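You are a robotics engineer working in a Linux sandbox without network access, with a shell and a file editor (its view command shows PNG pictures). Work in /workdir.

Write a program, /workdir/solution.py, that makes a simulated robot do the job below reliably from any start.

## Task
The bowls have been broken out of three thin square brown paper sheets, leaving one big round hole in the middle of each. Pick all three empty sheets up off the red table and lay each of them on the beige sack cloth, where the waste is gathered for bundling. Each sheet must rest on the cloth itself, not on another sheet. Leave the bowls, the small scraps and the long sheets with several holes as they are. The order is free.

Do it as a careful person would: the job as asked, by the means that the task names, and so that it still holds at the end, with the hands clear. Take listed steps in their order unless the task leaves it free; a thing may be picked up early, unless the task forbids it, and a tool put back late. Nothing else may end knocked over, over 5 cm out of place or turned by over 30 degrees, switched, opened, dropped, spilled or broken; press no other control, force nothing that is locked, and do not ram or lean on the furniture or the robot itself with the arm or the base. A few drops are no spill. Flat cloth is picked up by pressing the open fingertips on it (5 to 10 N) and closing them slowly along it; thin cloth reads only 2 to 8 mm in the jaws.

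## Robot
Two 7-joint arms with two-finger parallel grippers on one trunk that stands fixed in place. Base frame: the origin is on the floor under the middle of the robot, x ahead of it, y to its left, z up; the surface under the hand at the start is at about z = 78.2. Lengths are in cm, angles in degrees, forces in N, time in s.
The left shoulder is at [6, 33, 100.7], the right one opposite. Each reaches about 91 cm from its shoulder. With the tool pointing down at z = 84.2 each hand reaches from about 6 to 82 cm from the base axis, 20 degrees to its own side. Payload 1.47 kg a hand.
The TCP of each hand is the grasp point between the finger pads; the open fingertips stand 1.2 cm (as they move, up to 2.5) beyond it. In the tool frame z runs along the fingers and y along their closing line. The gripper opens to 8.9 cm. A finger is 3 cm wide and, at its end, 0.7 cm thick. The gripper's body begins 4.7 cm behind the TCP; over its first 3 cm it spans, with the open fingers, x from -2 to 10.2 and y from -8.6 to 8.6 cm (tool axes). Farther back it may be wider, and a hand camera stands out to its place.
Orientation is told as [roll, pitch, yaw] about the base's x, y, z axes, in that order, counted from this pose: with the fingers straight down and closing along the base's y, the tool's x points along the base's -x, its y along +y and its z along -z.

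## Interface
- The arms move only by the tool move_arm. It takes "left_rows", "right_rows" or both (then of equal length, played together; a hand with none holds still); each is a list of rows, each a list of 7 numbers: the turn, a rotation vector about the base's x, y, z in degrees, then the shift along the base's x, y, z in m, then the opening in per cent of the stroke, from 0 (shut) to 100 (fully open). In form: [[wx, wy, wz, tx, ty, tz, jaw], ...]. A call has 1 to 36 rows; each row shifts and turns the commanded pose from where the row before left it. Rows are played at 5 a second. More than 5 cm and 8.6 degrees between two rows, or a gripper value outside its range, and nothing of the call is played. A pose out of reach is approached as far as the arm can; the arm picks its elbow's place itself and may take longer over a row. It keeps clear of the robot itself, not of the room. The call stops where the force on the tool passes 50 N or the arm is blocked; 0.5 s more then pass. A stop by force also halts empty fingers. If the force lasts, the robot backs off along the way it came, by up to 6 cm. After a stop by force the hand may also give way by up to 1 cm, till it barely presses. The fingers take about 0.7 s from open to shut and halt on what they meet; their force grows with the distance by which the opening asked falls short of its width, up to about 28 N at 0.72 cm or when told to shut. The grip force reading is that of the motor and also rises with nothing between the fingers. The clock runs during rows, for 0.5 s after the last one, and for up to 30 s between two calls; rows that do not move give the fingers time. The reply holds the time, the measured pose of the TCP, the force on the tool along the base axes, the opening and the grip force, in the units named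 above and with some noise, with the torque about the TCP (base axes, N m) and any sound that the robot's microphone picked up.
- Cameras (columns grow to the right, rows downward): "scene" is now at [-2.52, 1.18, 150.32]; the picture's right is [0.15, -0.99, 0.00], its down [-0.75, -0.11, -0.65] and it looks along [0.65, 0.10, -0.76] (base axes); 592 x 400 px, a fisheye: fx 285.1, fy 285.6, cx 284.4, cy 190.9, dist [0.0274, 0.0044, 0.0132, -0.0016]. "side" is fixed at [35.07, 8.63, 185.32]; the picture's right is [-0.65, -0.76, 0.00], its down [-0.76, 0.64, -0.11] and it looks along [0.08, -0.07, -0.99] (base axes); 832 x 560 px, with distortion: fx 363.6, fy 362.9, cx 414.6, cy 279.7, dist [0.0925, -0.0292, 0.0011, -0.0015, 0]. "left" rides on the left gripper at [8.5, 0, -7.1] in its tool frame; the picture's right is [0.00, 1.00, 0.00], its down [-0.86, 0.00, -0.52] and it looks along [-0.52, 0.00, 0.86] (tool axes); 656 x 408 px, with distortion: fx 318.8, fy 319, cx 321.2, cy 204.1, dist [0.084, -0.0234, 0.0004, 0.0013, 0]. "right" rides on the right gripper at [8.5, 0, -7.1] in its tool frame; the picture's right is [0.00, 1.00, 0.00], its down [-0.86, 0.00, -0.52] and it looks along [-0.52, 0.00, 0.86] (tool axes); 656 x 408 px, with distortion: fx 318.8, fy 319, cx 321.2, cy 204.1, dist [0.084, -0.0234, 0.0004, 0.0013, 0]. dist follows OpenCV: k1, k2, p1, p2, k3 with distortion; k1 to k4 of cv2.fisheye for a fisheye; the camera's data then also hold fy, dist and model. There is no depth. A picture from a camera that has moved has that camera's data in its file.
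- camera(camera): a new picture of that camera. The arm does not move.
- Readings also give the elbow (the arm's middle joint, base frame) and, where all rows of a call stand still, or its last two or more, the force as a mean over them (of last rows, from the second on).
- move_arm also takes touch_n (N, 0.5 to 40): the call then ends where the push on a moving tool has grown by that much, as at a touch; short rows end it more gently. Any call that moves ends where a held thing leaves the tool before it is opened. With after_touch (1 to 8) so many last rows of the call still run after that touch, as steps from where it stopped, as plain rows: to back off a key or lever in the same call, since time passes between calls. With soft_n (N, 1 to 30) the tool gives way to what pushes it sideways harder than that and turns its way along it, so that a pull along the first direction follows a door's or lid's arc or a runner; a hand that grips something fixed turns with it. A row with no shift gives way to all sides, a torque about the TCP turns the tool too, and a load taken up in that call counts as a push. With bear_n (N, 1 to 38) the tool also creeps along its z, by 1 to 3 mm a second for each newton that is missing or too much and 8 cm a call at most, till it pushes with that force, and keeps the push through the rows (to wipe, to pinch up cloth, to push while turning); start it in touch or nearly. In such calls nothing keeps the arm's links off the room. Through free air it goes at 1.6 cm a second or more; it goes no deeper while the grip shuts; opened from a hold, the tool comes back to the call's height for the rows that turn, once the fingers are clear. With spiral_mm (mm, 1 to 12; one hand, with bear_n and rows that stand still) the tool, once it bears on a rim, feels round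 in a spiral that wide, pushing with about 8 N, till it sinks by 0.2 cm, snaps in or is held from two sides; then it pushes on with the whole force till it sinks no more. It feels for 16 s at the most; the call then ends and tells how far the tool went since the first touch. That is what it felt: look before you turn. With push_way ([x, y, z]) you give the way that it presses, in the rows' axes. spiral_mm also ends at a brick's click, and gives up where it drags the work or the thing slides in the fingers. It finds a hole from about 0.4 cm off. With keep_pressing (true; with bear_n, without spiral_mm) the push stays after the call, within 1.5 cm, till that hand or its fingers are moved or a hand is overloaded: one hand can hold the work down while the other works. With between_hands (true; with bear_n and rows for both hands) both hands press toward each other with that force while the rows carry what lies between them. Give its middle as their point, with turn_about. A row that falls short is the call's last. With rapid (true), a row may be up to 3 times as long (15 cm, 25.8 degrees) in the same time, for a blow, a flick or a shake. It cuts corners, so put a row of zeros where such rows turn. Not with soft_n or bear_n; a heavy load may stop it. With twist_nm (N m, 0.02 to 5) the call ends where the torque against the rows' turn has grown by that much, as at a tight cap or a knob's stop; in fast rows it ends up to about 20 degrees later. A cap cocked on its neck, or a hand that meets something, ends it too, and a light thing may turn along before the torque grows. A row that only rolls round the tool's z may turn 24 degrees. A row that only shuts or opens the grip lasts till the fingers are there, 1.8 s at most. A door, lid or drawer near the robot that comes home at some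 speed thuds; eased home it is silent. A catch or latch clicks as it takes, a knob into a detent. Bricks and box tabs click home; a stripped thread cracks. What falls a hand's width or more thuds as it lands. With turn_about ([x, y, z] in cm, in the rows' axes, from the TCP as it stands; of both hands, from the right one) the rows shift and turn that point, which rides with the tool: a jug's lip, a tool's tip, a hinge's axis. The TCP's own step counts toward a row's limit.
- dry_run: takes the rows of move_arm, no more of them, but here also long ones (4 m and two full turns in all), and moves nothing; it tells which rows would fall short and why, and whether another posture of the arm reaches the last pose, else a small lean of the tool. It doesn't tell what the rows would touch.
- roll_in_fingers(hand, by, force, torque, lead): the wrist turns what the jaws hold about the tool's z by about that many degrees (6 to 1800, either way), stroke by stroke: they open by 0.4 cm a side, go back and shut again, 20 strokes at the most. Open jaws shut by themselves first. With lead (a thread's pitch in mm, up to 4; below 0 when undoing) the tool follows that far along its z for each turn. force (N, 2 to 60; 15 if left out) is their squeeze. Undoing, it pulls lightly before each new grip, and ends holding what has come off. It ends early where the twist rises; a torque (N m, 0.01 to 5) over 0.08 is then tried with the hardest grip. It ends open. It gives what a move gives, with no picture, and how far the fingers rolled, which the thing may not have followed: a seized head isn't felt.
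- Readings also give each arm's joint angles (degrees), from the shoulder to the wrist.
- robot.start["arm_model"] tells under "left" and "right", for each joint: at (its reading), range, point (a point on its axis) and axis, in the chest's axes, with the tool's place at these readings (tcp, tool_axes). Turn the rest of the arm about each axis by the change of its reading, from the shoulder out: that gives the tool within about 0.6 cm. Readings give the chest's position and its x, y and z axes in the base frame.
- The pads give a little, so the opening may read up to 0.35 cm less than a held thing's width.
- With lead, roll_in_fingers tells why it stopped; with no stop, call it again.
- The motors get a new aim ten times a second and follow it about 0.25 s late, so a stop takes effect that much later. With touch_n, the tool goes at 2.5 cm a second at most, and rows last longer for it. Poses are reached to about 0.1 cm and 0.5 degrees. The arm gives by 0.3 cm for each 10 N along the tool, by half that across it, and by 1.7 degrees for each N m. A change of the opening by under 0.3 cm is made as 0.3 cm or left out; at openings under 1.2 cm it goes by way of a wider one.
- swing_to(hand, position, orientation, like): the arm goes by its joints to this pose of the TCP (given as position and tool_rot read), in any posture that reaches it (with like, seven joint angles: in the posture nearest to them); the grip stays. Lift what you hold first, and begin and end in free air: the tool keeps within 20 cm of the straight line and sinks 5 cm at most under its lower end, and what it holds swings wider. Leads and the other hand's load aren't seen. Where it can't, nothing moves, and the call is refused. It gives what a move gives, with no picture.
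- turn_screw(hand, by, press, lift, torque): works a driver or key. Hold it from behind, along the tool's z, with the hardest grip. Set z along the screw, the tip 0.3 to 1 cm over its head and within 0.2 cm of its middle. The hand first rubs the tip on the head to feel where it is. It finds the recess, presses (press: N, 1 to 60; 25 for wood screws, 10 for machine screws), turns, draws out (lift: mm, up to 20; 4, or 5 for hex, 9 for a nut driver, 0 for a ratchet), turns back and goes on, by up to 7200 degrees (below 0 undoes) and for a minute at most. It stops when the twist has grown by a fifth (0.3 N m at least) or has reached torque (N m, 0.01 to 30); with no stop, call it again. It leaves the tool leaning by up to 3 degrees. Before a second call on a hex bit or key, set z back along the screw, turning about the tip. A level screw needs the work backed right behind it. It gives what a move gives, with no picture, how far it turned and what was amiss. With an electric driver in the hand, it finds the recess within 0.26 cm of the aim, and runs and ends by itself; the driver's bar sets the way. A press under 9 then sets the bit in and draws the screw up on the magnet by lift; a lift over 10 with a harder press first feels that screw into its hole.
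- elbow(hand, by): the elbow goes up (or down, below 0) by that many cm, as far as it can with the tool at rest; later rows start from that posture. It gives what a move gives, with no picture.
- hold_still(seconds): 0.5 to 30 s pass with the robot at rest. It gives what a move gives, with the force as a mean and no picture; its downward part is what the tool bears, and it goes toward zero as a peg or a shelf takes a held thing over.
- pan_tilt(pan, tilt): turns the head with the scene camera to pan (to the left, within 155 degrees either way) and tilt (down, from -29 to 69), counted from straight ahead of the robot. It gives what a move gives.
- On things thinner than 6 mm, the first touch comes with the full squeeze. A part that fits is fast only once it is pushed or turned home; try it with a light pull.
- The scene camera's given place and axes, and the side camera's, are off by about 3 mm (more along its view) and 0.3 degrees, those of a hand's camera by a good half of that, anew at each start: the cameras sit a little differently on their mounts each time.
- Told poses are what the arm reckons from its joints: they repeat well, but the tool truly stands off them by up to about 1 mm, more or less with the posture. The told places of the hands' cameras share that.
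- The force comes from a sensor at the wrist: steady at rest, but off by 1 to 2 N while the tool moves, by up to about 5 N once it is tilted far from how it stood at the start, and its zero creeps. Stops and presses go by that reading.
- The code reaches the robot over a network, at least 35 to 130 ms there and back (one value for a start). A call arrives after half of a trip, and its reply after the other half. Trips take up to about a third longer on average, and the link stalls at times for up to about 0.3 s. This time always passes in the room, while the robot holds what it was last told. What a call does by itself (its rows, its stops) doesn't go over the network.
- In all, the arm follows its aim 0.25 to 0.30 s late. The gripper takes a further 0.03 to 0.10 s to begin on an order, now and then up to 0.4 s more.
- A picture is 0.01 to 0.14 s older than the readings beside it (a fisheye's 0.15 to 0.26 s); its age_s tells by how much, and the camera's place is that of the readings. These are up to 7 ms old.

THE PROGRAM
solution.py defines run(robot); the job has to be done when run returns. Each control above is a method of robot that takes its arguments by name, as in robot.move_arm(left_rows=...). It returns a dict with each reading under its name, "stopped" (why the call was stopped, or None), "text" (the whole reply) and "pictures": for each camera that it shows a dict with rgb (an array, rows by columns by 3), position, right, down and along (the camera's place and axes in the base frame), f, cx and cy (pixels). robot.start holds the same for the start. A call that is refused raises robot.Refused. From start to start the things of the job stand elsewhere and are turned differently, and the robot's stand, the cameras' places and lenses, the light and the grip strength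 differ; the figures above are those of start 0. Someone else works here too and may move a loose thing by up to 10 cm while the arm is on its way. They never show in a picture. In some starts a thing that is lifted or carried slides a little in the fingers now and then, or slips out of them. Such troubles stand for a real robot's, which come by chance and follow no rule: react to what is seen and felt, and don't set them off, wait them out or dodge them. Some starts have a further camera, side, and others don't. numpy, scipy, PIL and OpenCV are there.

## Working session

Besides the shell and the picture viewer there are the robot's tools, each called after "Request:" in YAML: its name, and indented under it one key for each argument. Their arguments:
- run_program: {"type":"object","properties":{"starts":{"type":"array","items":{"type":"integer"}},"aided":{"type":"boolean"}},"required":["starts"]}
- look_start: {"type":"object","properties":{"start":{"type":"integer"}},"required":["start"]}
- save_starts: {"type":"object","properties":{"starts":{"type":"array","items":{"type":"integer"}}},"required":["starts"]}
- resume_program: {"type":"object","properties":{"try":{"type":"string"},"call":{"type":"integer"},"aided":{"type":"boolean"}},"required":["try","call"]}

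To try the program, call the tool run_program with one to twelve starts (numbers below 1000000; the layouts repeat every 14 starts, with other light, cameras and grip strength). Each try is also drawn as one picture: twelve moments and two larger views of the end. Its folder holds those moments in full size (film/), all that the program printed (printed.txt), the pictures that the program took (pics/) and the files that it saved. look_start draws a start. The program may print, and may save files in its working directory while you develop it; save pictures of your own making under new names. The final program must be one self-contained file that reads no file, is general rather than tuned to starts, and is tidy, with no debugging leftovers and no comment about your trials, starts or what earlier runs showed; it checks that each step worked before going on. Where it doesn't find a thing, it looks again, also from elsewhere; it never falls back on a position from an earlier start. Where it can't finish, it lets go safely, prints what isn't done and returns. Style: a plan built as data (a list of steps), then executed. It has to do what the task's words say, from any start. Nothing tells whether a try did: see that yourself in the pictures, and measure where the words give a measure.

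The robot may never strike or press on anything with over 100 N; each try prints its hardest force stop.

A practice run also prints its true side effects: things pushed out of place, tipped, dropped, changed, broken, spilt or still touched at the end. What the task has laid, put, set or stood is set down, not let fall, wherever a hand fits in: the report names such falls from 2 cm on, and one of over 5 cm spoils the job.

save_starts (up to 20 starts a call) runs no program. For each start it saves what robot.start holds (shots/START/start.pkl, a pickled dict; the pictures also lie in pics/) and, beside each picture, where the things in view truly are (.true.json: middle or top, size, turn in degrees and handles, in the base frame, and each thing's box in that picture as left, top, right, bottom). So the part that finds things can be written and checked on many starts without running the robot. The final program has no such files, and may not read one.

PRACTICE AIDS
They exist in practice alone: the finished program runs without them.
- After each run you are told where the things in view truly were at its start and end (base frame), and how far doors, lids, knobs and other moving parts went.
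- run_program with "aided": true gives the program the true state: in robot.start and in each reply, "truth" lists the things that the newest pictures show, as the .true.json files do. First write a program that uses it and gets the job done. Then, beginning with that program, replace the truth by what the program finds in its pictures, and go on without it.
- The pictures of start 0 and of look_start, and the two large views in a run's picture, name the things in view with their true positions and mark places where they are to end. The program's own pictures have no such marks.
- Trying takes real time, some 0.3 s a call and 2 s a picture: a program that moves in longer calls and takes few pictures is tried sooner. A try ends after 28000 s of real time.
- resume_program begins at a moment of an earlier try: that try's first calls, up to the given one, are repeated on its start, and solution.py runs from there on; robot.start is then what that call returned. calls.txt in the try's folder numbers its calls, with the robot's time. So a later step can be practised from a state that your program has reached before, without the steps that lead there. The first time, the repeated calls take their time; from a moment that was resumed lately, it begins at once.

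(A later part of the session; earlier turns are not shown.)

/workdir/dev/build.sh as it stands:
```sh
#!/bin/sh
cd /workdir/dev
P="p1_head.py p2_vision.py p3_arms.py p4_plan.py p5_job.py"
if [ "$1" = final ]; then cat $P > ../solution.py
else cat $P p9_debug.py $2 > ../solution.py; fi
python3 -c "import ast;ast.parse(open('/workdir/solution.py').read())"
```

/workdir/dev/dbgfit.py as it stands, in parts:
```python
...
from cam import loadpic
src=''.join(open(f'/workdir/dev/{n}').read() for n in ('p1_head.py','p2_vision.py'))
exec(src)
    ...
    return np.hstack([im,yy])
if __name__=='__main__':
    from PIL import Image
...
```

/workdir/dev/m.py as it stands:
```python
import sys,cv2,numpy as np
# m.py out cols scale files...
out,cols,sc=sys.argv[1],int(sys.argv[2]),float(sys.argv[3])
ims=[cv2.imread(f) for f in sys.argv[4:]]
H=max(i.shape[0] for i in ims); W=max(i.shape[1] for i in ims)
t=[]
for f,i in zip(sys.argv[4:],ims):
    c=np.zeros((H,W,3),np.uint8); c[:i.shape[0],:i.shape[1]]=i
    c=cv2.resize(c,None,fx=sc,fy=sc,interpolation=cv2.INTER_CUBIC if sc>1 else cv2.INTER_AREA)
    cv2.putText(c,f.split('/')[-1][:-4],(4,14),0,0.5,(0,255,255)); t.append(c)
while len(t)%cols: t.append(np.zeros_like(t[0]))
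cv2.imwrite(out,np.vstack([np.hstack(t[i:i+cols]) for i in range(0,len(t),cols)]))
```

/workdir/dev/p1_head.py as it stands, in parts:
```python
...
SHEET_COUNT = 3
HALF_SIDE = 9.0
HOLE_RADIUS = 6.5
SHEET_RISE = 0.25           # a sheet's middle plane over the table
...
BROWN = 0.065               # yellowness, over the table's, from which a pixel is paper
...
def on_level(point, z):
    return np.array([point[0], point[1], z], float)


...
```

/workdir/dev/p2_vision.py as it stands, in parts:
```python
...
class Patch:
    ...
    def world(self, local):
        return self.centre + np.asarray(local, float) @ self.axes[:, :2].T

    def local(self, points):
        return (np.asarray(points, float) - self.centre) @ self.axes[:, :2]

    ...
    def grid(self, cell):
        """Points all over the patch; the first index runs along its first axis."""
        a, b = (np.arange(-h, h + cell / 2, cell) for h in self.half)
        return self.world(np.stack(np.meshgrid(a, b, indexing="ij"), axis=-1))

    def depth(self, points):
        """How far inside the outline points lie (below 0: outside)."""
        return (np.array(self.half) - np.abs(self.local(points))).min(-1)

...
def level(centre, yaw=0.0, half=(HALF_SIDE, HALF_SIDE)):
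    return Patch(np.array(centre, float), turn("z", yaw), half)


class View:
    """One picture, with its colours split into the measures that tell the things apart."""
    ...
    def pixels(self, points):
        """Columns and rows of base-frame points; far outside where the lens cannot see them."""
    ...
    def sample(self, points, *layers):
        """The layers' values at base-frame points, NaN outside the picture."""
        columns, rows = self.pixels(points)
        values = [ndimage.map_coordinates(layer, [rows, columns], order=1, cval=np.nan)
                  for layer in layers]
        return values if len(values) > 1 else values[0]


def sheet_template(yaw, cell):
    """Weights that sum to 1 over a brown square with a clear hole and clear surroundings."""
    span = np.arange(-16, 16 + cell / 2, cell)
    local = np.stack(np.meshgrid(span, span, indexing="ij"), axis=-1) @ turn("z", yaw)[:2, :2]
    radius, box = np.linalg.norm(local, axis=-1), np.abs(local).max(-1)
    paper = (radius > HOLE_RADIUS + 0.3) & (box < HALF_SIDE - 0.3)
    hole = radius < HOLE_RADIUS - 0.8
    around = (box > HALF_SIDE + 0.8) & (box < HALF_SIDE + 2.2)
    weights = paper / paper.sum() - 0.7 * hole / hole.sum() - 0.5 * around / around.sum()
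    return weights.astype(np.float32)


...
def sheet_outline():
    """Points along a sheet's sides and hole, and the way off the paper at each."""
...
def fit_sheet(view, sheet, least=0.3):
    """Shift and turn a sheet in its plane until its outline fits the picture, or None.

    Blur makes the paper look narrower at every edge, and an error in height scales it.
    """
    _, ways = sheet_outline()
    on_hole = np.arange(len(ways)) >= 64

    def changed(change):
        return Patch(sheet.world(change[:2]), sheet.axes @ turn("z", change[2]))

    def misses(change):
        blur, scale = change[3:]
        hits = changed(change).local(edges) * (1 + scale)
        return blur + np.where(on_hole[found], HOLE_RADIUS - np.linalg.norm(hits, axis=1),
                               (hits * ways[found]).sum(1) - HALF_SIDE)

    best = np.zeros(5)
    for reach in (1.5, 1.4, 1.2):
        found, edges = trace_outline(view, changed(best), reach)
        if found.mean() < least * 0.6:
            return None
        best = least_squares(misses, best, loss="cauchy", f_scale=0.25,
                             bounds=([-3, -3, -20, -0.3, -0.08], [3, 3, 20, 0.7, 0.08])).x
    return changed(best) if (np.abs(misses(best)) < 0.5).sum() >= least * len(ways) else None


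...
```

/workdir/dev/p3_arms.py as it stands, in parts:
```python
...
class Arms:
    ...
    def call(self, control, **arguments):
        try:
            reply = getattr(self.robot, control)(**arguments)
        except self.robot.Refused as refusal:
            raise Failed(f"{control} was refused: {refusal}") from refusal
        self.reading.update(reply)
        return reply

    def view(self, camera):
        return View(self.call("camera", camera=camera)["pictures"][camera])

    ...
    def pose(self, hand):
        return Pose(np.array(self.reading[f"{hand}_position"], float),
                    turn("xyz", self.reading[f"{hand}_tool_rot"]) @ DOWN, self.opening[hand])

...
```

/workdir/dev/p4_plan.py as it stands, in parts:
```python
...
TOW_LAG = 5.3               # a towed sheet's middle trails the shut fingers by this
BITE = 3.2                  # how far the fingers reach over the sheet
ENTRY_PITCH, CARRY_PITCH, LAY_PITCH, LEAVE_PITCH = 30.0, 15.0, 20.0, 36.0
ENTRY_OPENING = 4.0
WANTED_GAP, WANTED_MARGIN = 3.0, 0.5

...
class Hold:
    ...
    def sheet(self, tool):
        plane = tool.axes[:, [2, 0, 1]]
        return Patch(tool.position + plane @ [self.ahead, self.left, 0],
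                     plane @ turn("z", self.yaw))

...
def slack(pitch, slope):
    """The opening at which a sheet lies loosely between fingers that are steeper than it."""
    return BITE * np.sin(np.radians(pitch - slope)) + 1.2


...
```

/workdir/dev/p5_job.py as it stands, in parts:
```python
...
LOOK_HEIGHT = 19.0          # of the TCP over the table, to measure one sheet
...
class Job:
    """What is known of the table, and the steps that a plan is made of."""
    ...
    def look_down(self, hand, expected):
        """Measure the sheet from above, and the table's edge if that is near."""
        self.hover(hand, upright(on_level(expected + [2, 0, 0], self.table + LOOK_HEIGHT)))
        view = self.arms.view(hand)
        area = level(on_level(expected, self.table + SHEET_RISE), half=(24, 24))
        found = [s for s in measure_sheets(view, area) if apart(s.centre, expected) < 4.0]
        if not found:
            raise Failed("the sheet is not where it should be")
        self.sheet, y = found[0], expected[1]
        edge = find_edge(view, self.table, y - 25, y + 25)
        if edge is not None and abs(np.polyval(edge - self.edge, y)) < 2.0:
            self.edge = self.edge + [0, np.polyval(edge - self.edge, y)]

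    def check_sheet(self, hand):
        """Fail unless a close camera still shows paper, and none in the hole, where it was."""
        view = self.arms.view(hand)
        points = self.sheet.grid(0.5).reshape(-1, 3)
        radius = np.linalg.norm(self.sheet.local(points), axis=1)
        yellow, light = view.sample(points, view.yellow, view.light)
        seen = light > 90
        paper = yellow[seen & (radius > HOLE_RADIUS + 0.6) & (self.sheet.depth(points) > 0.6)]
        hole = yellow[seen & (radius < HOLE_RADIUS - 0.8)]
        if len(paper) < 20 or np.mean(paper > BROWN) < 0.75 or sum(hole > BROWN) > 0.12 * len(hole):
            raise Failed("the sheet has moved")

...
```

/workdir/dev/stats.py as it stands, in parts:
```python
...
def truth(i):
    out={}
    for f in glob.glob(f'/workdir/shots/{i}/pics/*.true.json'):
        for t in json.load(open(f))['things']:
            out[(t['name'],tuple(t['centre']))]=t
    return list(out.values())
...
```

```bash
cd /workdir; for s in 1 4; do echo "== $s"; grep -v '^      \. ' runs/016_start$s/printed.txt | grep -v '^ *$' | cut -c1-250 | head -48; done
```

```text
== 1
      TRUTH scene [((33.0, 2.6, 78.4), -79.0, 0), ((33.8, 31.7, 78.5), 104.0, 0), ((35.4, -47.0, 78.5), -60.0, 0)] [[75.7, -25.9, 79.0]]
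   9.7 survey [] ->  laid [] waiting [P(34.2,32.2,78.5 y15 t0) P(35.8,-47.2,78.5 y29 t0) P(33.5,2.6,78.5 y10 t0)] cloth P(75.7,-26.1,78.7 y-20 t0 h20.0,25.0) edge [0.0, 24.75] gaps [] margins [] dry=0
  12.1 look_down [right [33.49, 2.63, 78.45]] ->  P(32.7,2.6,78.5 y10 t0) edge 24.75 table 78.20 dry=0
      TRUTH right [((33.8, 31.7, 78.5), 104.0, 0), ((35.4, -47.0, 78.5), -60.0, 0), ((36.2, 7.1, 78.4), -79.0, 0)] [[75.7, -25.9, 79.0]]
Looking again: the sheet has moved
      TRUTH scene [((33.8, 31.7, 78.5), 104.0, 0), ((35.4, -47.0, 78.5), -60.0, 0), ((36.7, 7.9, 78.4), -79.0, 0)] [[75.7, -25.9, 79.0]]
  22.3 survey [] ->  laid [] waiting [P(34.2,32.2,78.5 y15 t0) P(35.8,-47.2,78.5 y29 t0) P(37.2,8.0,78.5 y10 t0)] cloth P(75.6,-26.1,78.7 y-20 t0 h20.1,25.0) edge [0.0, 24.75] gaps [] margins [] dry=0
  25.1 look_down [right [37.24, 7.97, 78.45]] ->  P(36.5,7.9,78.5 y10 t0) edge 24.75 table 78.20 dry=0
      TRUTH right [((28.0, 10.3, 78.4), -77.0, 0), ((33.8, 31.7, 78.5), 104.0, 0), ((35.4, -47.0, 78.5), -60.0, 0)] [[75.7, -25.9, 79.0]]
  40.1 look_down [] ->  P(27.8,10.3,78.5 y12 t0) edge 24.30 table 78.25 dry=0
  40.1 tow [right [28.05, 10.0, 78.45]] ->   dry=0
  55.5 take [] ->  H(8.5,0.0,-13) az 25 w 0.13 dry=6
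      TRUTH scene [((33.8, 31.7, 78.5), 104.0, 0), ((35.4, -47.0, 78.5), -60.0, 0), ((40.2, 1.7, 84.6), -102.0, 15)] [[75.7, -25.9, 79.0]]
  57.2 inspect [] ->  H(9.9,-0.1,-12)P(40.9,1.8,84.3 y-13 t15) dry=6
  74.4 lay [P(81.5,-41.0,78.7 y-20 t0)] ->   dry=6
      TRUTH scene [((33.8, 31.7, 78.5), 104.0, 0), ((35.4, -47.0, 78.5), -60.0, 0), ((80.2, -41.6, 80.0), -104.0, 6)] [[75.5, -25.9, 78.9]]
  85.1 survey [] ->  laid [P(79.5,-41.3,80.0 y-11 t0)] waiting [P(34.1,32.2,78.5 y15 t0) P(35.8,-47.2,78.5 y29 t0)] cloth P(75.3,-26.1,78.8 y-20 t0 h20.0,25.0) edge [0.0, 24.3] gaps [] margins [0.6] dry=6
  90.2 look_down [left [34.12, 32.16, 78.5]] ->  P(33.7,31.6,78.5 y16 t0) edge 24.30 table 78.25 dry=6
      TRUTH left [((27.4, 12.1, 78.5), 107.0, 0), ((35.4, -47.0, 78.5), -60.0, 0), ((80.2, -41.6, 80.0), -104.0, 6)] [[75.5, -25.9, 78.9]]
 110.5 look_down [] ->  P(27.3,12.0,78.5 y18 t0) edge 24.42 table 78.25 dry=6
 110.5 tow [left [27.6, 12.0, 78.5]] ->   dry=6
 130.5 take [] ->  H(8.4,1.0,-7) az 25 w 0.16 dry=16
      TRUTH scene [((35.4, -47.0, 78.5), -60.0, 0), ((40.4, 1.9, 84.8), 82.0, 15), ((80.2, -41.6, 80.0), -104.0, 6)] [[75.5, -25.9, 78.9]]
 132.1 inspect [] ->  H(9.9,1.2,-8)P(41.1,2.1,84.4 y-8 t15) dry=16
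 149.3 lay [P(59.4,-36.3,78.8 y-20 t0)] ->   dry=16
      TRUTH scene [((35.4, -47.0, 78.5), -60.0, 0), ((58.9, -36.2, 80.4), 72.0, 7), ((80.2, -41.6, 80.1), -104.0, 6)] [[75.5, -25.9, 78.9]]
 158.2 survey [] ->  laid [P(58.7,-35.9,80.0 y-21 t0) P(78.7,-40.9,80.0 y-13 t0)] waiting [P(35.8,-47.2,78.5 y29 t0)] cloth P(75.2,-26.1,78.8 y-20 t0 h20.0,25.0) edge [0.0, 24.42] gaps [1.4] margins [-1.4, 1.8] dry=16
 160.8 look_down [right [35.8, -47.19, 78.5]] ->  P(35.1,-46.8,78.5 y30 t0) edge 24.42 table 78.25 dry=16
      TRUTH right [((30.6, -10.4, 78.5), -61.0, 0), ((58.9, -36.2, 80.4), 72.0, 7), ((80.2, -41.6, 80.1), -104.0, 6)] [[75.5, -25.9, 78.9]]
Looking again: the sheet is not where it should be
 198.8 survey [] ->  laid [P(58.7,-36.0,80.0 y-21 t0) P(79.8,-41.3,80.0 y-12 t0)] waiting [P(31.0,-10.3,78.5 y29 t0)] cloth P(75.2,-26.0,78.8 y-21 t0 h20.1,25.1) edge [0.0, 24.42] gaps [2.4] margins [-0.9, 0.1] dry=16
 202.2 look_down [right [30.99, -10.34, 78.5]] ->  P(30.4,-10.3,78.5 y29 t0) edge 24.42 table 78.25 dry=16
      TRUTH right [((27.8, 11.9, 78.5), -60.0, 0), ((58.9, -36.2, 80.4), 72.0, 7), ((80.2, -41.6, 80.1), -104.0, 6)] [[75.5, -25.9, 78.9]]
 224.8 look_down [] ->  P(27.6,12.0,78.5 y29 t0) edge 24.25 table 78.25 dry=16
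 224.8 tow [right [27.73, 12.0, 78.5]] ->   dry=16
 238.9 take [] ->  H(8.2,0.0,4) az 25 w 0.13 dry=17
      TRUTH scene [((40.2, 1.8, 84.8), -86.0, 15), ((58.9, -36.2, 80.4), 72.0, 7), ((80.2, -41.6, 80.1), -104.0, 6)] [[75.5, -25.9, 78.9]]
 240.4 inspect [] ->  H(9.6,0.1,3)P(40.9,2.1,84.4 y3 t15) dry=17
 254.9 lay [P(69.5,-11.0,78.8 y-21 t0)] ->   dry=17
      TRUTH scene [((58.7, -36.4, 80.4), 72.0, 7), ((69.1, -11.1, 80.0), -111.0, 4), ((80.1, -41.5, 80.0), -104.0, 5)] [[75.5, -26.0, 78.8]]
 263.9 survey [] ->  laid [P(58.6,-36.3,80.0 y-21 t0) P(68.7,-11.0,80.0 y-21 t0) P(79.6,-41.3,80.0 y-13 t0)] waiting [] cloth P(75.2,-26.1,78.8 y-20 t0 h20.3,25.1) edge [0.0, 24.24] gaps [9.2, 2.4, 7.9] margins [-1.0, -0.1, 0.9] dry=17
All three sheets lie on the cloth, side by side.
Looking again: the sheet has moved
Looking again: the sheet is not where it should be
All three sheets lie on the cloth, side by side.
== 4
      TRUTH scene [((39.5, -6.9, 78.4), -90.0, 0), ((40.3, 27.3, 78.5), 98.0, 0), ((43.5, -27.5, 78.5), -86.0, 0)] [[80.7, -30.9, 79.0]]
  10.4 survey [] ->  laid [] waiting [P(40.5,27.4,78.5 y7 t0) P(43.6,-27.6,78.5 y3 t0) P(39.6,-7.1,78.5 y-1 t0)] cloth P(81.1,-31.0,78.7 y-20 t0 h20.1,25.0) edge [0.0, 29.57] gaps [] margins [] dry=0
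  16.6 look_down [left [40.47, 27.36, 78.45]] ->  P(40.0,27.2,78.5 y9 t0) edge 29.60 table 78.20 dry=0
      TRUTH left [((33.3, 13.8, 78.5), 96.0, 0), ((39.5, -6.9, 78.4), -90.0, 0), ((43.5, -27.5, 78.5), -86.0, 0)] [[80.7, -30.9, 79.0]]
  35.1 look_down [] ->  P(33.0,13.7,78.5 y8 t0) edge 29.24 table 78.21 dry=0
  35.1 tow [left [32.92, 14.0, 78.45]] ->   dry=0
  54.0 take [] ->  H(8.2,0.0,-2) az 10 w 0.12 dry=1
      TRUTH scene [((39.5, -6.9, 78.4), -90.0, 0), ((43.5, -27.5, 78.5), -86.0, 0), ((45.3, 2.0, 84.7), 87.0, 15)] [[80.7, -30.9, 79.0]]
  55.8 inspect [] ->  H(9.5,0.0,-4)P(45.8,2.0,84.4 y-4 t15) dry=1
  72.8 lay [P(87.0,-45.8,78.7 y-20 t0)] ->   dry=1
      TRUTH scene [((39.5, -6.9, 78.4), -90.0, 0), ((43.5, -27.5, 78.5), -86.0, 0), ((86.6, -45.7, 80.0), 72.0, 5)] [[80.6, -30.9, 78.9]]
  83.9 survey [] ->  laid [P(86.6,-45.7,80.0 y-15 t0)] waiting [P(43.6,-27.6,78.5 y3 t0) P(39.6,-7.1,78.5 y-1 t0)] cloth P(81.1,-31.4,78.7 y-20 t0 h20.4,25.3) edge [0.0, 29.21] gaps [] margins [0.5] dry=1
  86.4 look_down [right [39.61, -7.07, 78.46]] ->  P(39.5,-7.0,78.5 y-2 t0) edge 29.24 table 78.21 dry=1
      TRUTH right [((32.5, 11.9, 78.4), -93.0, 0), ((43.5, -27.5, 78.5), -86.0, 0), ((86.6, -45.7, 80.0), 72.0, 5)] [[80.6, -30.9, 78.9]]
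 106.4 look_down [] ->  P(32.5,11.9,78.5 y-4 t0) edge 29.56 table 78.21 dry=1
 106.4 tow [right [32.55, 12.0, 78.46]] ->   dry=1
Looking again: the sheet has moved
 123.4 survey [] ->  laid [P(86.4,-45.7,80.0 y-15 t0)] waiting [P(43.6,-27.6,78.5 y3 t0) P(32.7,11.8,78.5 y-6 t0)] cloth P(81.0,-31.4,78.7 y-20 t0 h20.3,25.3) edge [0.0, 29.52] gaps [] margins [0.4] dry=2
 126.2 look_down [right [32.74, 11.79, 78.46]] ->  P(32.5,11.9,78.5 y-4 t0) edge 29.57 table 78.21 dry=2
      TRUTH right [((32.6, 12.0, 78.4), -93.0, 0), ((43.5, -27.5, 78.5), -86.0, 0), ((86.6, -45.7, 80.0), 72.0, 5)] [[80.6, -30.9, 78.9]]
 137.5 look_down [] ->  P(32.7,11.9,78.5 y-4 t0) edge 29.57 table 78.21 dry=2
 137.5 tow [right [32.86, 12.0, 78.46]] ->   dry=2
Looking again: the sheet has moved
 154.7 survey [] ->  laid [P(86.4,-45.7,80.0 y-15 t0)] waiting [P(43.6,-27.6,78.5 y3 t0) P(32.9,11.9,78.5 y-5 t0)] cloth P(81.1,-31.4,78.7 y-20 t0 h20.3,25.3) edge [0.0, 29.53] gaps [] margins [0.4] dry=3
 157.5 look_down [right [32.89, 11.92, 78.46]] ->  P(32.7,11.9,78.5 y-4 t0) edge 29.57 table 78.21 dry=3
      TRUTH right [((32.7, 12.0, 78.4), -93.0, 0), ((43.5, -27.5, 78.5), -86.0, 0), ((86.6, -45.7, 80.0), 72.0, 5)] [[80.6, -30.9, 78.9]]
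 168.9 look_down [] ->  P(32.8,12.0,78.5 y-4 t0) edge 29.56 table 78.21 dry=3
 168.9 tow [right [32.88, 12.0, 78.46]] ->   dry=3
Looking again: the sheet has moved
 185.2 survey [] ->  laid [P(86.4,-45.7,80.0 y-14 t0)] waiting [P(33.0,11.9,78.5 y-5 t0) P(43.6,-27.6,78.5 y3 t0)] cloth P(81.0,-31.4,78.7 y-21 t0 h20.2,25.2) edge [0.0, 29.52] gaps [] margins [0.2] dry=4
 188.1 look_down [right [32.96, 11.93, 78.46]] ->  P(32.8,12.0,78.5 y-4 t0) edge 29.59 table 78.21 dry=4
      TRUTH right [((32.8, 12.1, 78.4), -93.0, 0), ((43.5, -27.5, 78.5), -86.0, 0), ((86.6, -45.7, 80.0), 72.0, 5)] [[80.6, -30.9, 78.9]]
 198.5 look_down [] ->  P(32.9,12.0,78.5 y-4 t0) edge 29.57 table 78.21 dry=4
 198.5 tow [right [32.87, 12.0, 78.46]] ->   dry=4
Looking again: the sheet has moved
 215.4 survey [] ->  laid [P(86.5,-45.8,80.0 y-15 t0)] waiting [P(43.6,-27.6,78.5 y3 t0) P(33.0,12.0,78.5 y-5 t0)] cloth P(81.0,-31.5,78.7 y-20 t0 h20.2,25.2) edge [0.0, 29.53] gaps [] margins [0.4] dry=5
 218.2 look_down [right [33.04, 11.99, 78.46]] ->  P(32.9,12.0,78.5 y-4 t0) edge 29.57 table 78.21 dry=5
 228.4 look_down [] ->  P(32.9,12.0,78.5 y-4 t0) edge 29.56 table 78.21 dry=5
 228.4 tow [right [32.88, 12.0, 78.46]] ->   dry=5
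Looking again: the sheet has moved
 245.4 survey [] ->  laid [P(86.4,-45.7,80.0 y-15 t0)] waiting [P(33.1,12.0,78.5 y-5 t0) P(43.6,-27.6,78.5 y3 t0)] cloth P(81.0,-31.4,78.7 y-20 t0 h20.2,25.3) edge [0.0, 29.52] gaps [] margins [0.4] dry=6
 248.2 look_down [right [33.05, 11.98, 78.46]] ->  P(32.9,12.0,78.5 y-4 t0) edge 29.58 table 78.21 dry=6
      TRUTH right [((32.7, 12.0, 78.4), -93.0, 0), ((43.5, -27.5, 78.5), -86.0, 0), ((86.6, -45.7, 80.0), 72.0, 5)] [[80.6, -30.9, 78.9]]
 263.4 look_down [] ->  P(32.8,11.9,78.5 y-4 t0) edge 29.52 table 78.21 dry=6
 263.4 tow [right [32.87, 12.0, 78.46]] ->   dry=6
Looking again: the sheet has moved
Not done: only 1 of 3 sheets lie on the cloth.
Looking again: the sheet has moved
```

```bash
cd /workdir; grep -n -A12 '106.4 tow' runs/016_start4/printed.txt | cut -c1-200 | head -8; grep -A8 '160.8 look_down' runs/016_start1/printed.txt | cut -c1-200; grep camera runs/016_start4/calls.txt | sed -n 12,18p;  ls runs/016_start4/pics/*.png | sed -n 16,24p
```

```text
55: 106.4 tow [right [32.55, 12.0, 78.46]] ->   dry=1
56-      . 107.8 r [34.62, 12.02, 97.26] [0.1, 0.0, -0.2] F[-0.4, -0.5, 0.3] w4.0 q[64, 12, -7, 101, 2, 67, -123]  ['[32.5, 11.9, 78.4] -93.0 0']
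57-      . 111.6 rS [35.47, 7.97, 97.22] [60.0, -0.1, -75.0] F[1.0, 1.0, 0.7] w4.0 q[66, -7, 2, 139, -89, 43, 32]  ['[32.5, 11.9, 78.4] -93.0 0']
58-      . 113.3 r [20.86, 11.85, 86.37] [59.9, 0.2, -90.0] F[1.2, 0.7, 1.1] w4.0 q[80, 18, 16, 126, -71, 73, 53]  ['[32.5, 11.9, 78.4] -93.0 0']
59-Looking again: the sheet has moved
60-      . 114.4 r [20.94, 11.85, 93.26] [59.8, 0.0, -89.8] F[1.6, 0.5, 0.9] w8.88 q[79, 9, 18, 126, -66, 75, 44]  ['[32.5, 11.9, 78.4] -93.0 0']
61-      . 119.5 rS [17.96, -60.07, 108.01] [0.0, 0.0, 0.0] F[-0.3, -0.3, 0.0] w8.88 q[47, -88, -35, 121, -52, 133, -175]  
62-      . 123.4 rS [60.05, -23.21, 118.24] [0.0, -6.4, -21.4] F[0.1, -0.1, 0.5] w8.88 q[28, 17, -22, 62, 3, 97, -151]  
 160.8 look_down [right [35.8, -47.19, 78.5]] ->  P(35.1,-46.8,78.5 y30 t0) edge 24.42 table 78.25 dry=16
      . 164.3 r [34.78, -44.75, 81.92] [-0.1, 0.1, -82.6] F[0.4, 0.1, 0.4] w0.0 q[44, -38, -71, 156, -49, 50, -83]  ['[35.4, -47.0, 78.5] -60.0 0']
      . 166.2 r [34.84, -44.82, 80.64] [-0.1, 0.0, -82.6] F[0.3, 0.1, 0.2] w0.0 q[46, -35, -75, 157, -50, 46, -83] touch ['[35.4, -47.0, 78.5] -60.0 0']
      . 186.9 r [28.33, 3.66, 80.65] [0.0, 0.0, -82.1] F[-0.2, 0.0, 0.6] w0.0 q[101, 11, -42, 137, 13, 36, -48] touch ['[30.6, -10.4, 78.5] -61.0 0']
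      . 188.3 r [28.58, 1.64, 84.59] [0.0, 0.1, -82.2] F[0.0, -0.1, 0.0] w0.0 q[101, 0, -44, 139, 0, 41, -41]  ['[30.6, -10.4, 78.5] -61.0 0']
      . 189.5 r [28.59, 1.61, 93.29] [0.2, 0.0, -82.2] F[0.0, -0.2, 0.2] w8.89 q[99, -11, -40, 132, -9, 57, -34]  ['[30.6, -10.4, 78.5] -61.0 0']
      . 192.0 rS [31.05, -1.6, 97.25] [0.2, 0.0, 0.0] F[-0.1, 0.1, -0.2] w8.89 q[86, -16, -32, 130, -9, 64, -121]  ['[30.6, -10.4, 78.5] -61.0 0']
      TRUTH right [((30.6, -10.4, 78.5), -61.0, 0), ((58.9, -36.2, 80.4), 72.0, 7), ((80.2, -41.6, 80.1), -104.0, 6)] [[75.5, -25.9, 78.9]]
Looking again: the sheet is not where it should be
54 106.5 s camera
59 113.4 s camera
62 119.5 s camera
64 123.5 s camera
66 126.3 s camera
68 129.0 s camera
74 137.6 s camera
runs/016_start4/pics/067_right.png
runs/016_start4/pics/073_right.png
runs/016_start4/pics/077_scene.png
runs/016_start4/pics/079_right.png
runs/016_start4/pics/082_right.png
runs/016_start4/pics/084_right.png
runs/016_start4/pics/091_right.png
runs/016_start4/pics/097_right.png
runs/016_start4/pics/101_scene.png
```

```bash
cd /workdir/dev; python3 m.py v.png 2 1.0 ../runs/016_start4/pics/073_right.png ../runs/016_start4/pics/067_right.png $(ls ../runs/016_start4/pics/0[23]*right.png | head -2)
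```

```text
(no output)
```

View /workdir/dev/v.png

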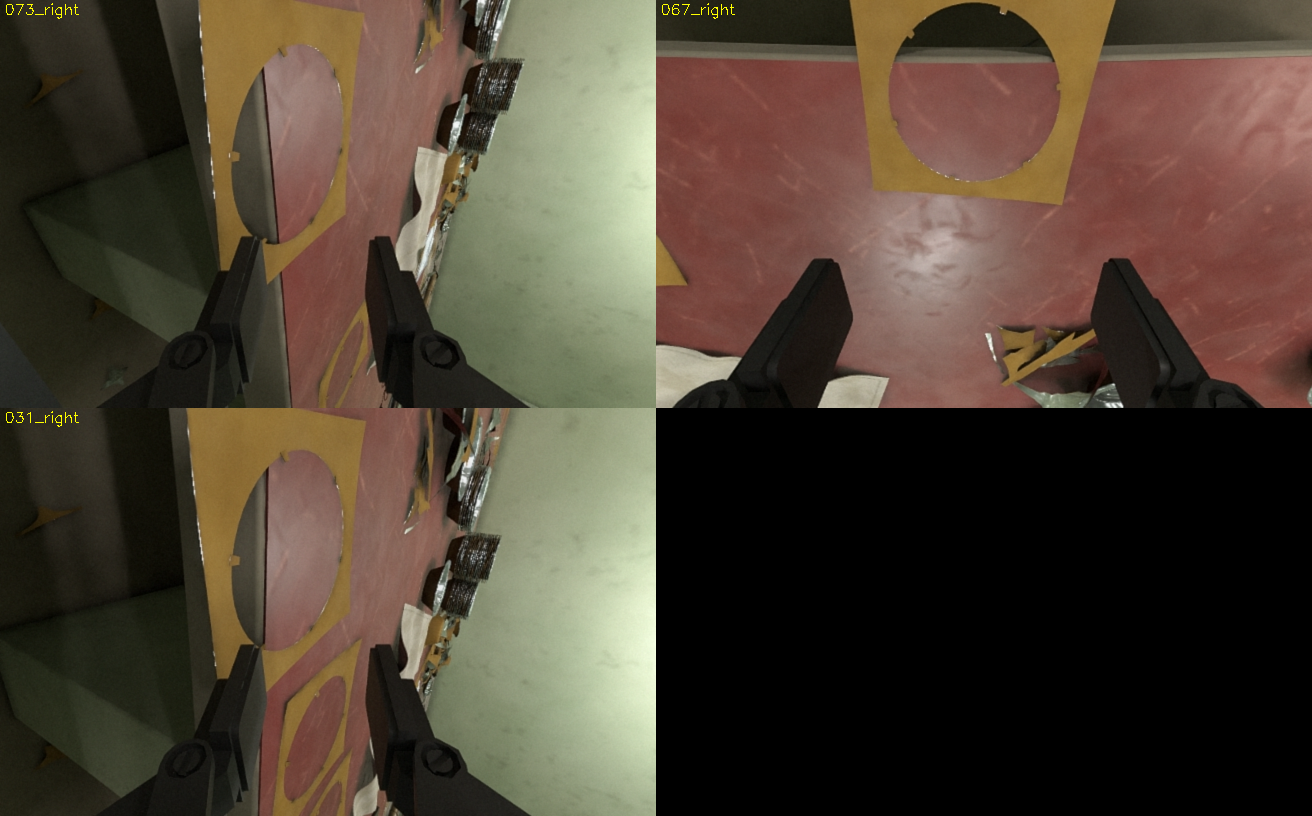

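```bash
cd /workdir/dev; cat dbgfit.py; cat > chk.py <<'EOF'
import sys,json
exec(open('p1_head.py').read()+open('p2_vision.py').read())
from PIL import Image
def load(f):
    p=json.load(open(f.replace('.png','.json'))); p['rgb']=np.array(Image.open(f).convert('RGB')); return p
if __name__=='__main__':
    f=sys.argv[1]; x,y,yaw=map(float,sys.argv[2:5]); view=View(load(f)); sheet=level([x,y,78.46],yaw)
    points = sheet.grid(0.5).reshape(-1, 3)
    radius = np.linalg.norm(sheet.local(points), axis=1)
    yellow, light = view.sample(points, view.yellow, view.light)
    seen = light > 90
    paper = yellow[seen & (radius > HOLE_RADIUS + 0.6) & (sheet.depth(points) > 0.6)]
    hole = yellow[seen & (radius < HOLE_RADIUS - 0.8)]
    print(len(paper),np.mean(paper>BROWN),np.percentile(paper,[5,25,50]),len(hole),np.mean(hole>BROWN),np.percentile(hole,[50,80,95]))
    fit=fit_sheet(view,sheet); print(fit and (fit.centre,fit.yaw))
    im=view.picture['rgb'].copy(); im2=np.dstack([np.clip(view.yellow*1000+50,0,255)]*3).astype(np.uint8); im2[view.yellow>BROWN,2]=0
    u,v=view.pixels(sheet.world(sheet_outline()[0]))
    for a,b in zip(u,v): cv2.circle(im,(int(a),int(b)),1,(0,255,255),-1)
    Image.fromarray(np.hstack([im,im2])).save('v.png')
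EOF
python3 chk.py ../runs/016_start4/pics/073_right.png 32.5 11.9 -4
```

```text
import sys
from cam import loadpic
src=''.join(open(f'/workdir/dev/{n}').read() for n in ('p1_head.py','p2_vision.py'))
exec(src)
def show(f,c,z,half=18):
    v=View(loadpic(f)); area=level([c[0],c[1],z],half=(half,half))
    pts=area.grid(0.08)
    y=v.sample(pts,v.yellow); rgb=np.stack([v.sample(pts,v.picture['rgb'][...,k].astype(float)) for k in range(3)],-1)
    im=np.nan_to_num(rgb).astype(np.uint8).copy(); yy=np.repeat(np.clip(np.nan_to_num(y)*1500,0,255).astype(np.uint8)[...,None],3,2).copy()
    for r in find_sheets(v,area):
        s=fit_sheet(v,r); print('rough',r.centre.round(1),r.yaw,'fit',None if s is None else (s.centre.round(1),round(s.yaw,1)))
        for q,col in ((r,(0,0,255)),(s,(0,255,0))):
            if q is None: continue
            P=((area.local(q.corners())+half)/0.08)[:,::-1].astype(np.int32)
            for I in (im,yy): cv2.polylines(I,[P],True,col,1); cv2.circle(I,tuple(int(k) for k in P.mean(0)),int(6.5/0.08),col,1)
    return np.hstack([im,yy])
if __name__=='__main__':
    from PIL import Image
    Image.fromarray(show(sys.argv[1],(float(sys.argv[2]),float(sys.argv[3])),float(sys.argv[4]))).save('v.png')
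425 0.731764705882353 [-0.00363399  0.05391806  0.10132478] 405 0.0049382716049382715 [-0.00779352 -0.00347482  0.01779279]
(array([31.57859719, 12.16491992, 78.46      ]), -5.835943925355564)
```

View /workdir/dev/v.png

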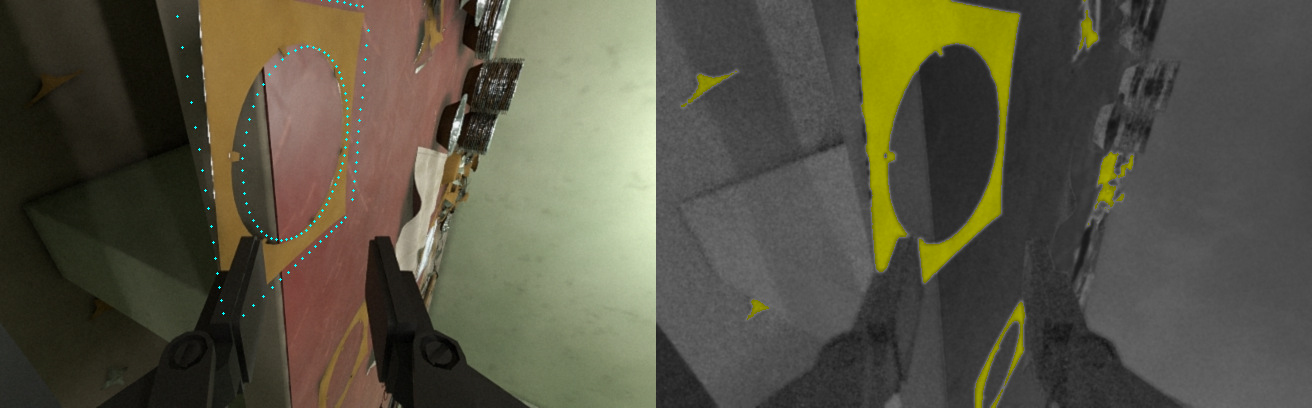

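```bash
cd /workdir/dev; cat > shape.py <<'EOF'
import glob,re,sys
from chk import *
from stats import truth
for i in (0,1,4): print([ (t['centre'],t.get('size'),t.get('yaw')) for t in truth(i) if 'pressed' in t['name']])
def shape(f,x,y,yaw):
    v=View(load(f)); s=level([x,y,78.45],yaw)
    pts=level(s.centre,yaw,(13,13)).grid(0.05)
    return np.nan_to_num(np.stack([v.sample(pts,v.picture['rgb'][...,k].astype(float)) for k in range(3)],-1)).astype(np.uint8).copy()
ims=[]
for f,x,y,yaw in (('016_start4/pics/067_right',32.5,11.9,-93),('016_start4/pics/059_right',39.5,-6.9,-90),('016_start4/pics/012_left',40.3,27.3,98),('014_start0/pics/115_right',40.8,-17.6,107)):
    try: im=shape('../runs/'+f+'.png',x,y,yaw)
    except Exception as e: print(e); continue
    cv2.rectangle(im,(80,80),(440,440),(0,255,255),1); cv2.circle(im,(260,260),130,(0,255,255),1); ims.append(im)
Image.fromarray(np.hstack(ims)).save('v.png')
EOF
ls ../runs/016_start4/pics/*.png | head -18 | xargs -n1 basename | tr '\n' ' '; python3 shape.py
```

```text
000_left.png 000_right.png 000_scene.png 000_side.png 006_scene.png 008_right.png 012_left.png 014_left.png 023_left.png 031_right.png 039_scene.png 053_scene.png 055_right.png 058_right.png 060_right.png 067_right.png 073_right.png 077_scene.png [([36.5, 29.0, 78.5], [18.1, 18.2, 0.5], -10.0), ([37.7, 7.7, 78.4], [18.3, 17.7, 0.5], -177.0), ([40.8, -17.6, 78.5], [18.0, 17.7, 0.5], 107.0)]
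[([33.8, 31.7, 78.5], [18.1, 18.2, 0.5], 104.0), ([33.0, 2.6, 78.4], [18.3, 17.7, 0.5], -79.0), ([35.4, -47.0, 78.5], [18.0, 17.7, 0.5], -60.0)]
[([40.3, 27.3, 78.5], [18.1, 18.2, 0.5], 98.0), ([39.5, -6.9, 78.4], [18.3, 17.7, 0.5], -90.0), ([43.5, -27.5, 78.5], [18.0, 17.7, 0.5], -86.0)]
[Errno 2] No such file or directory: '../runs/016_start4/pics/059_right.json'
```

```bash
cd /workdir/dev; sed -i 's/059_right/058_right/' shape.py; python3 shape.py >/dev/null
```

```text
(no output)
```

View /workdir/dev/v.png

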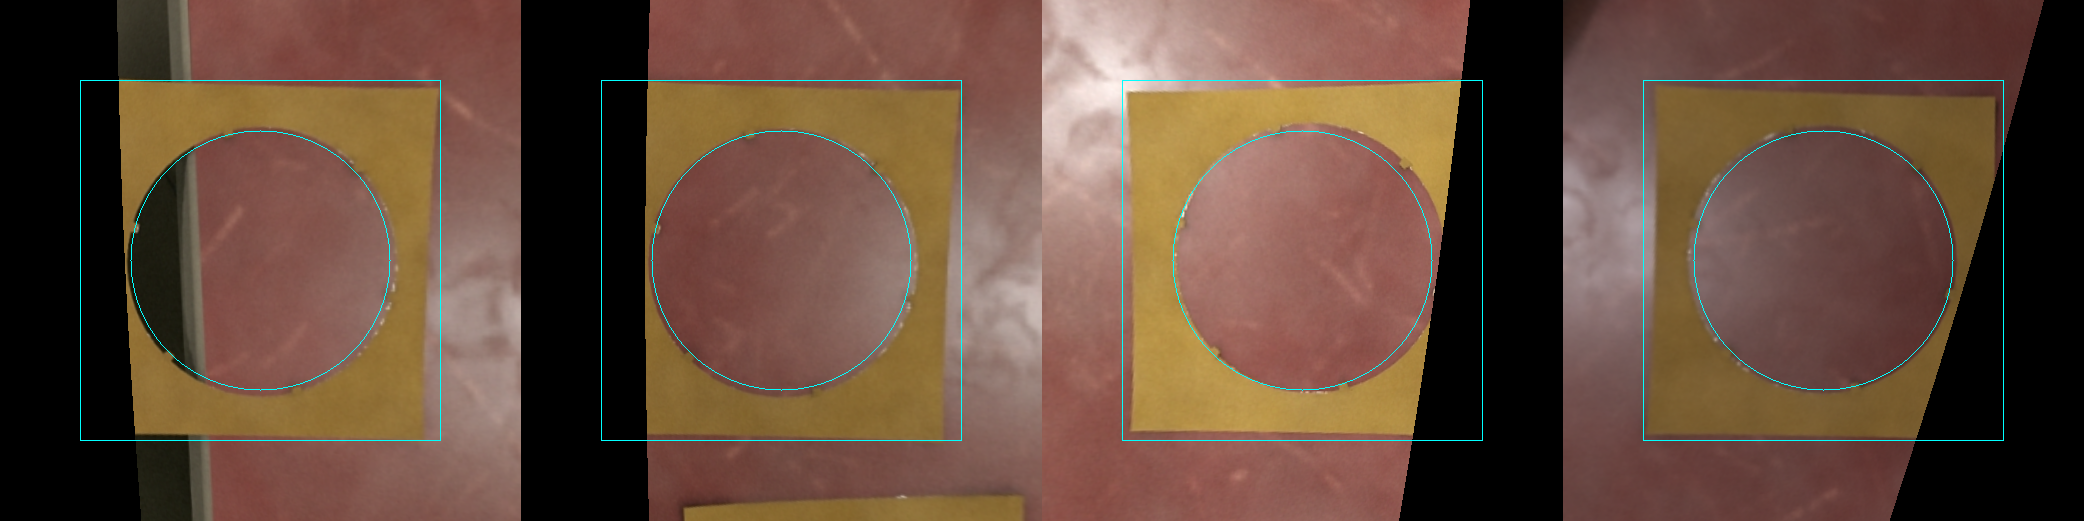

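```bash
cd /workdir/dev; python3 - <<'EOF'
s=open('p1_head.py').read()
s=s.replace('HALF_SIDE = 9.0','HALF_SIDE = 8.8').replace('HOLE_RADIUS = 6.5','HOLE_RADIUS = 6.7')
open('p1_head.py','w').write(s)
s=open('p2_vision.py').read()
s=s.replace('[-3, -3, -20, -0.3, -0.08], [3, 3, 20, 0.7, 0.08]','[-3, -3, -20, -0.4, -0.08], [3, 3, 20, 0.5, 0.08]')
s=s.replace('paper = (radius > HOLE_RADIUS + 0.3) & (box < HALF_SIDE - 0.3)','paper = (radius > HOLE_RADIUS + 0.2) & (box < HALF_SIDE - 0.2)')
s=s.replace('hole = radius < HOLE_RADIUS - 0.8','hole = radius < HOLE_RADIUS - 1.0')
s=s.replace('(box > HALF_SIDE + 0.8) & (box < HALF_SIDE + 2.2)','(box > HALF_SIDE + 1.0) & (box < HALF_SIDE + 2.4)')
open('p2_vision.py','w').write(s)
s=open('p4_plan.py').read()
s=s.replace('BITE = 3.2 ','BITE = 3.0 ').replace('np.radians(pitch - slope)) + 1.2','np.radians(pitch - slope)) + 1.25').replace('WANTED_GAP, WANTED_MARGIN = 3.0, 0.5','WANTED_GAP, WANTED_MARGIN = 3.5, 0.7')
open('p4_plan.py','w').write(s)
s=open('p5_job.py').read()
s=s.replace('on_level(expected + [2, 0, 0], self.table + LOOK_HEIGHT)','on_level(expected - [3, 0, 0], self.table + LOOK_HEIGHT)')
s=s.replace('''(radius > HOLE_RADIUS + 0.6) & (self.sheet.depth(points) > 0.6)]''','''(radius > HOLE_RADIUS + 0.7) & (self.sheet.depth(points) > 0.9)]''')
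s=s.replace('radius < HOLE_RADIUS - 0.8]','radius < HOLE_RADIUS - 1.0]').replace('np.mean(paper > BROWN) < 0.75','np.mean(paper > BROWN) < 0.6')
open('p5_job.py','w').write(s)
EOF
grep -n -B1 -A3 '166.2' ../runs/016_start1/calls.txt
cat > e9.py <<'EOF'


def run(robot):
    job = Job(robot); A = job.arms; A.opening['right'] = 0.0
    p = A.pose('right'); goal = np.array([27.0, 17.0, p.position[2]]); way = (goal - p.position); way /= np.linalg.norm(way)
    for k in range(4):
        rows = [[0, 0, 0, way[0] * 0.012, way[1] * 0.012, 0, 0]] * 13
        r = A.call('move_arm', right_rows=rows, bear_n=3.0)
        if k == 0: print(r['text'][:400])
    for k in range(1):
        rows = [[0, 0, 0, -way[0] * 0.012, -way[1] * 0.012, 0, 0]] * 30
        r = A.call('move_arm', right_rows=rows, bear_n=3.0, touch_n=15.0)
        print(r['text'][:400])
EOF
./build.sh debug e9.py
```

```text
105-105 164.4 s camera
106:106 166.2 s move_arm
107-107 186.9 s move_arm
108-108 188.3 s move_arm
109-109 189.5 s move_arm
```

Request:
resume_program:
  try: "016_start1"
  call: 106
  aided: true

```text
start 1: the program ran to its end; ended at 194 s after 5 calls; force stops 0; side effects: none; picture: runs/017_start1/film.png
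truly, at the start (base frame, cm): pressed paper sheet middle [33.8, 31.7, 78.5], turned 104.0 degrees; sack cloth middle [75.7, -25.9, 79.0], its own corners [[64.3, 5.0, 78.3], [49.2, -39.8, 78.5], [86.3, -57.5, 79.4], [102.5, -9.9, 78.8]], 94% lying open; pressed paper sheet middle [33.0, 2.6, 78.4], turned -79.0 degrees; pressed paper sheet middle [35.4, -47.0, 78.5], turned -60.0 degrees; paper offcut middle [56.3, 21.8, 78.7], turned -89.0 degrees; paper offcut middle [59.6, 19.4, 78.5], turned -86.0 degrees; paper offcut middle [60.1, 23.7, 78.7], turned -90.0 degrees; long paper trimming middle [58.6, 26.0, 79.2], its own corners [[51.8, 31.6, 79.0], [55.0, 27.0, 79.6], [66.0, 21.0, 78.5], [52.9, 32.5, 78.9]], 100% lying open; paper offcut middle [55.2, 27.3, 78.5], turned -90.0 degrees; paper offcut middle [58.4, 27.4, 78.9], turned -89.0 degrees; paper offcut middle [57.4, 28.0, 78.7], turned -90.0 degrees; paper offcut middle [65.4, 26.3, 80.6], turned -90.0 degrees; paper offcut middle [57.0, 31.6, 80.9], turned -99.0 degrees; paper offcut middle [56.6, 32.9, 78.4], turned -90.0 degrees; long paper trimming middle [69.6, 32.7, 81.6], its own corners [[68.2, 39.4, 80.7], [65.4, 28.7, 81.7], [71.2, 27.4, 82.0], [70.9, 36.2, 81.4]], 100% lying open; foil paper bowl middle [65.9, 36.2, 79.9], turned -60.0 degrees
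truly, at the end (base frame, cm): pressed paper sheet middle [58.9, -36.2, 80.4], turned 72.0 degrees; sack cloth middle [75.5, -25.9, 78.9], its own corners [[64.3, 5.0, 78.3], [48.6, -40.3, 78.5], [86.2, -57.6, 78.9], [102.5, -9.9, 78.8]], 95% lying open; pressed paper sheet middle [80.2, -41.6, 80.1], turned -104.0 degrees; pressed paper sheet middle [33.7, -32.3, 78.5], turned -61.0 degrees; kitchen scale tare button middle [29.4, 68.5, 80.1], slid to -0.0 (shut 0.0, open 0.2); kitchen scale middle [38.0, 74.0, 79.1], turned -90.0 degrees
truly, parts that move: kitchen scale tare button slides from 0 (shut) to 2 (open) mm: -0 at the start, -0 to -0 on the way, -0 at the end
      . 169.4 r [32.86, -29.37, 80.77] [-0.1, 0.0, -82.5] F[0.0, -1.3, 3.7] w0.0 q[55, -32, -56, 166, -42, 42, -60]  ['[34.2, -36.5, 78.5] -61.0 0']
clock: 169.4
left_position: [17.98, 60.02, 107.98]
left_tool_rot: [0.1, -0.1, -0.2]
left_force: [0.3, 0.1, 0.4]
left_torque: [-0.01, 0.05, 0.0]
left_gripper_width: 8.89
left_grasp_force: 0.0
left_joint angles: [46.7, -88.5, -35.0, 121.7, -51.9, 133.0, -175.5]
left_elbow: [-11.81, 56.3, 105.81]
right_position: [32.86, -29.37, 80.77]
right_tool_rot: [-0.1, 0.0, -82.5]
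right_force: [0.0, -1.3, 3.7]
r
      . 172.6 r [30.92, -13.82, 80.67] [-0.1, 0.0, -82.6] F[0.2, 0.0, -0.1] w0.0 q[80, -16, -46, 159, -21, 34, -45]  
      . 175.8 r [28.91, 1.66, 80.65] [-0.1, 0.0, -82.5] F[-0.4, -1.8, 2.5] w0.0 q[93, 8, -36, 140, 8, 35, -47]  
      . 179.0 r [26.95, 17.13, 80.64] [-0.1, 0.0, -82.5] F[-0.5, -0.1, 1.0] w0.0 q[90, 28, -25, 110, 16, 45, -41]  
      . 194.0 r [31.51, -18.62, 80.67] [0.0, 0.1, -82.6] F[-0.5, 2.0, 3.3] w0.0 q[64, -20, -39, 163, -22, 34, -52]  ['[33.7, -32.3, 78.5] -61.0 0']
clock: 194.0
left_position: [17.98, 60.03, 107.98]
left_tool_rot: [0.0, -0.1, -0.2]
left_force: [0.0, 0.2, 0.4]
left_torque: [-0.02, 0.01, -0.01]
left_gripper_width: 8.89
left_grasp_force: 0.1
left_joint angles: [46.7, -88.5, -35.1, 121.7, -51.9, 133.0, -175.5]
left_elbow: [-11.81, 56.3, 105.81]
right_position: [31.51, -18.62, 80.67]
right_tool_rot: [0.0, 0.1, -82.6]
right_force: [-0.5, 2.0, 3.3]
```

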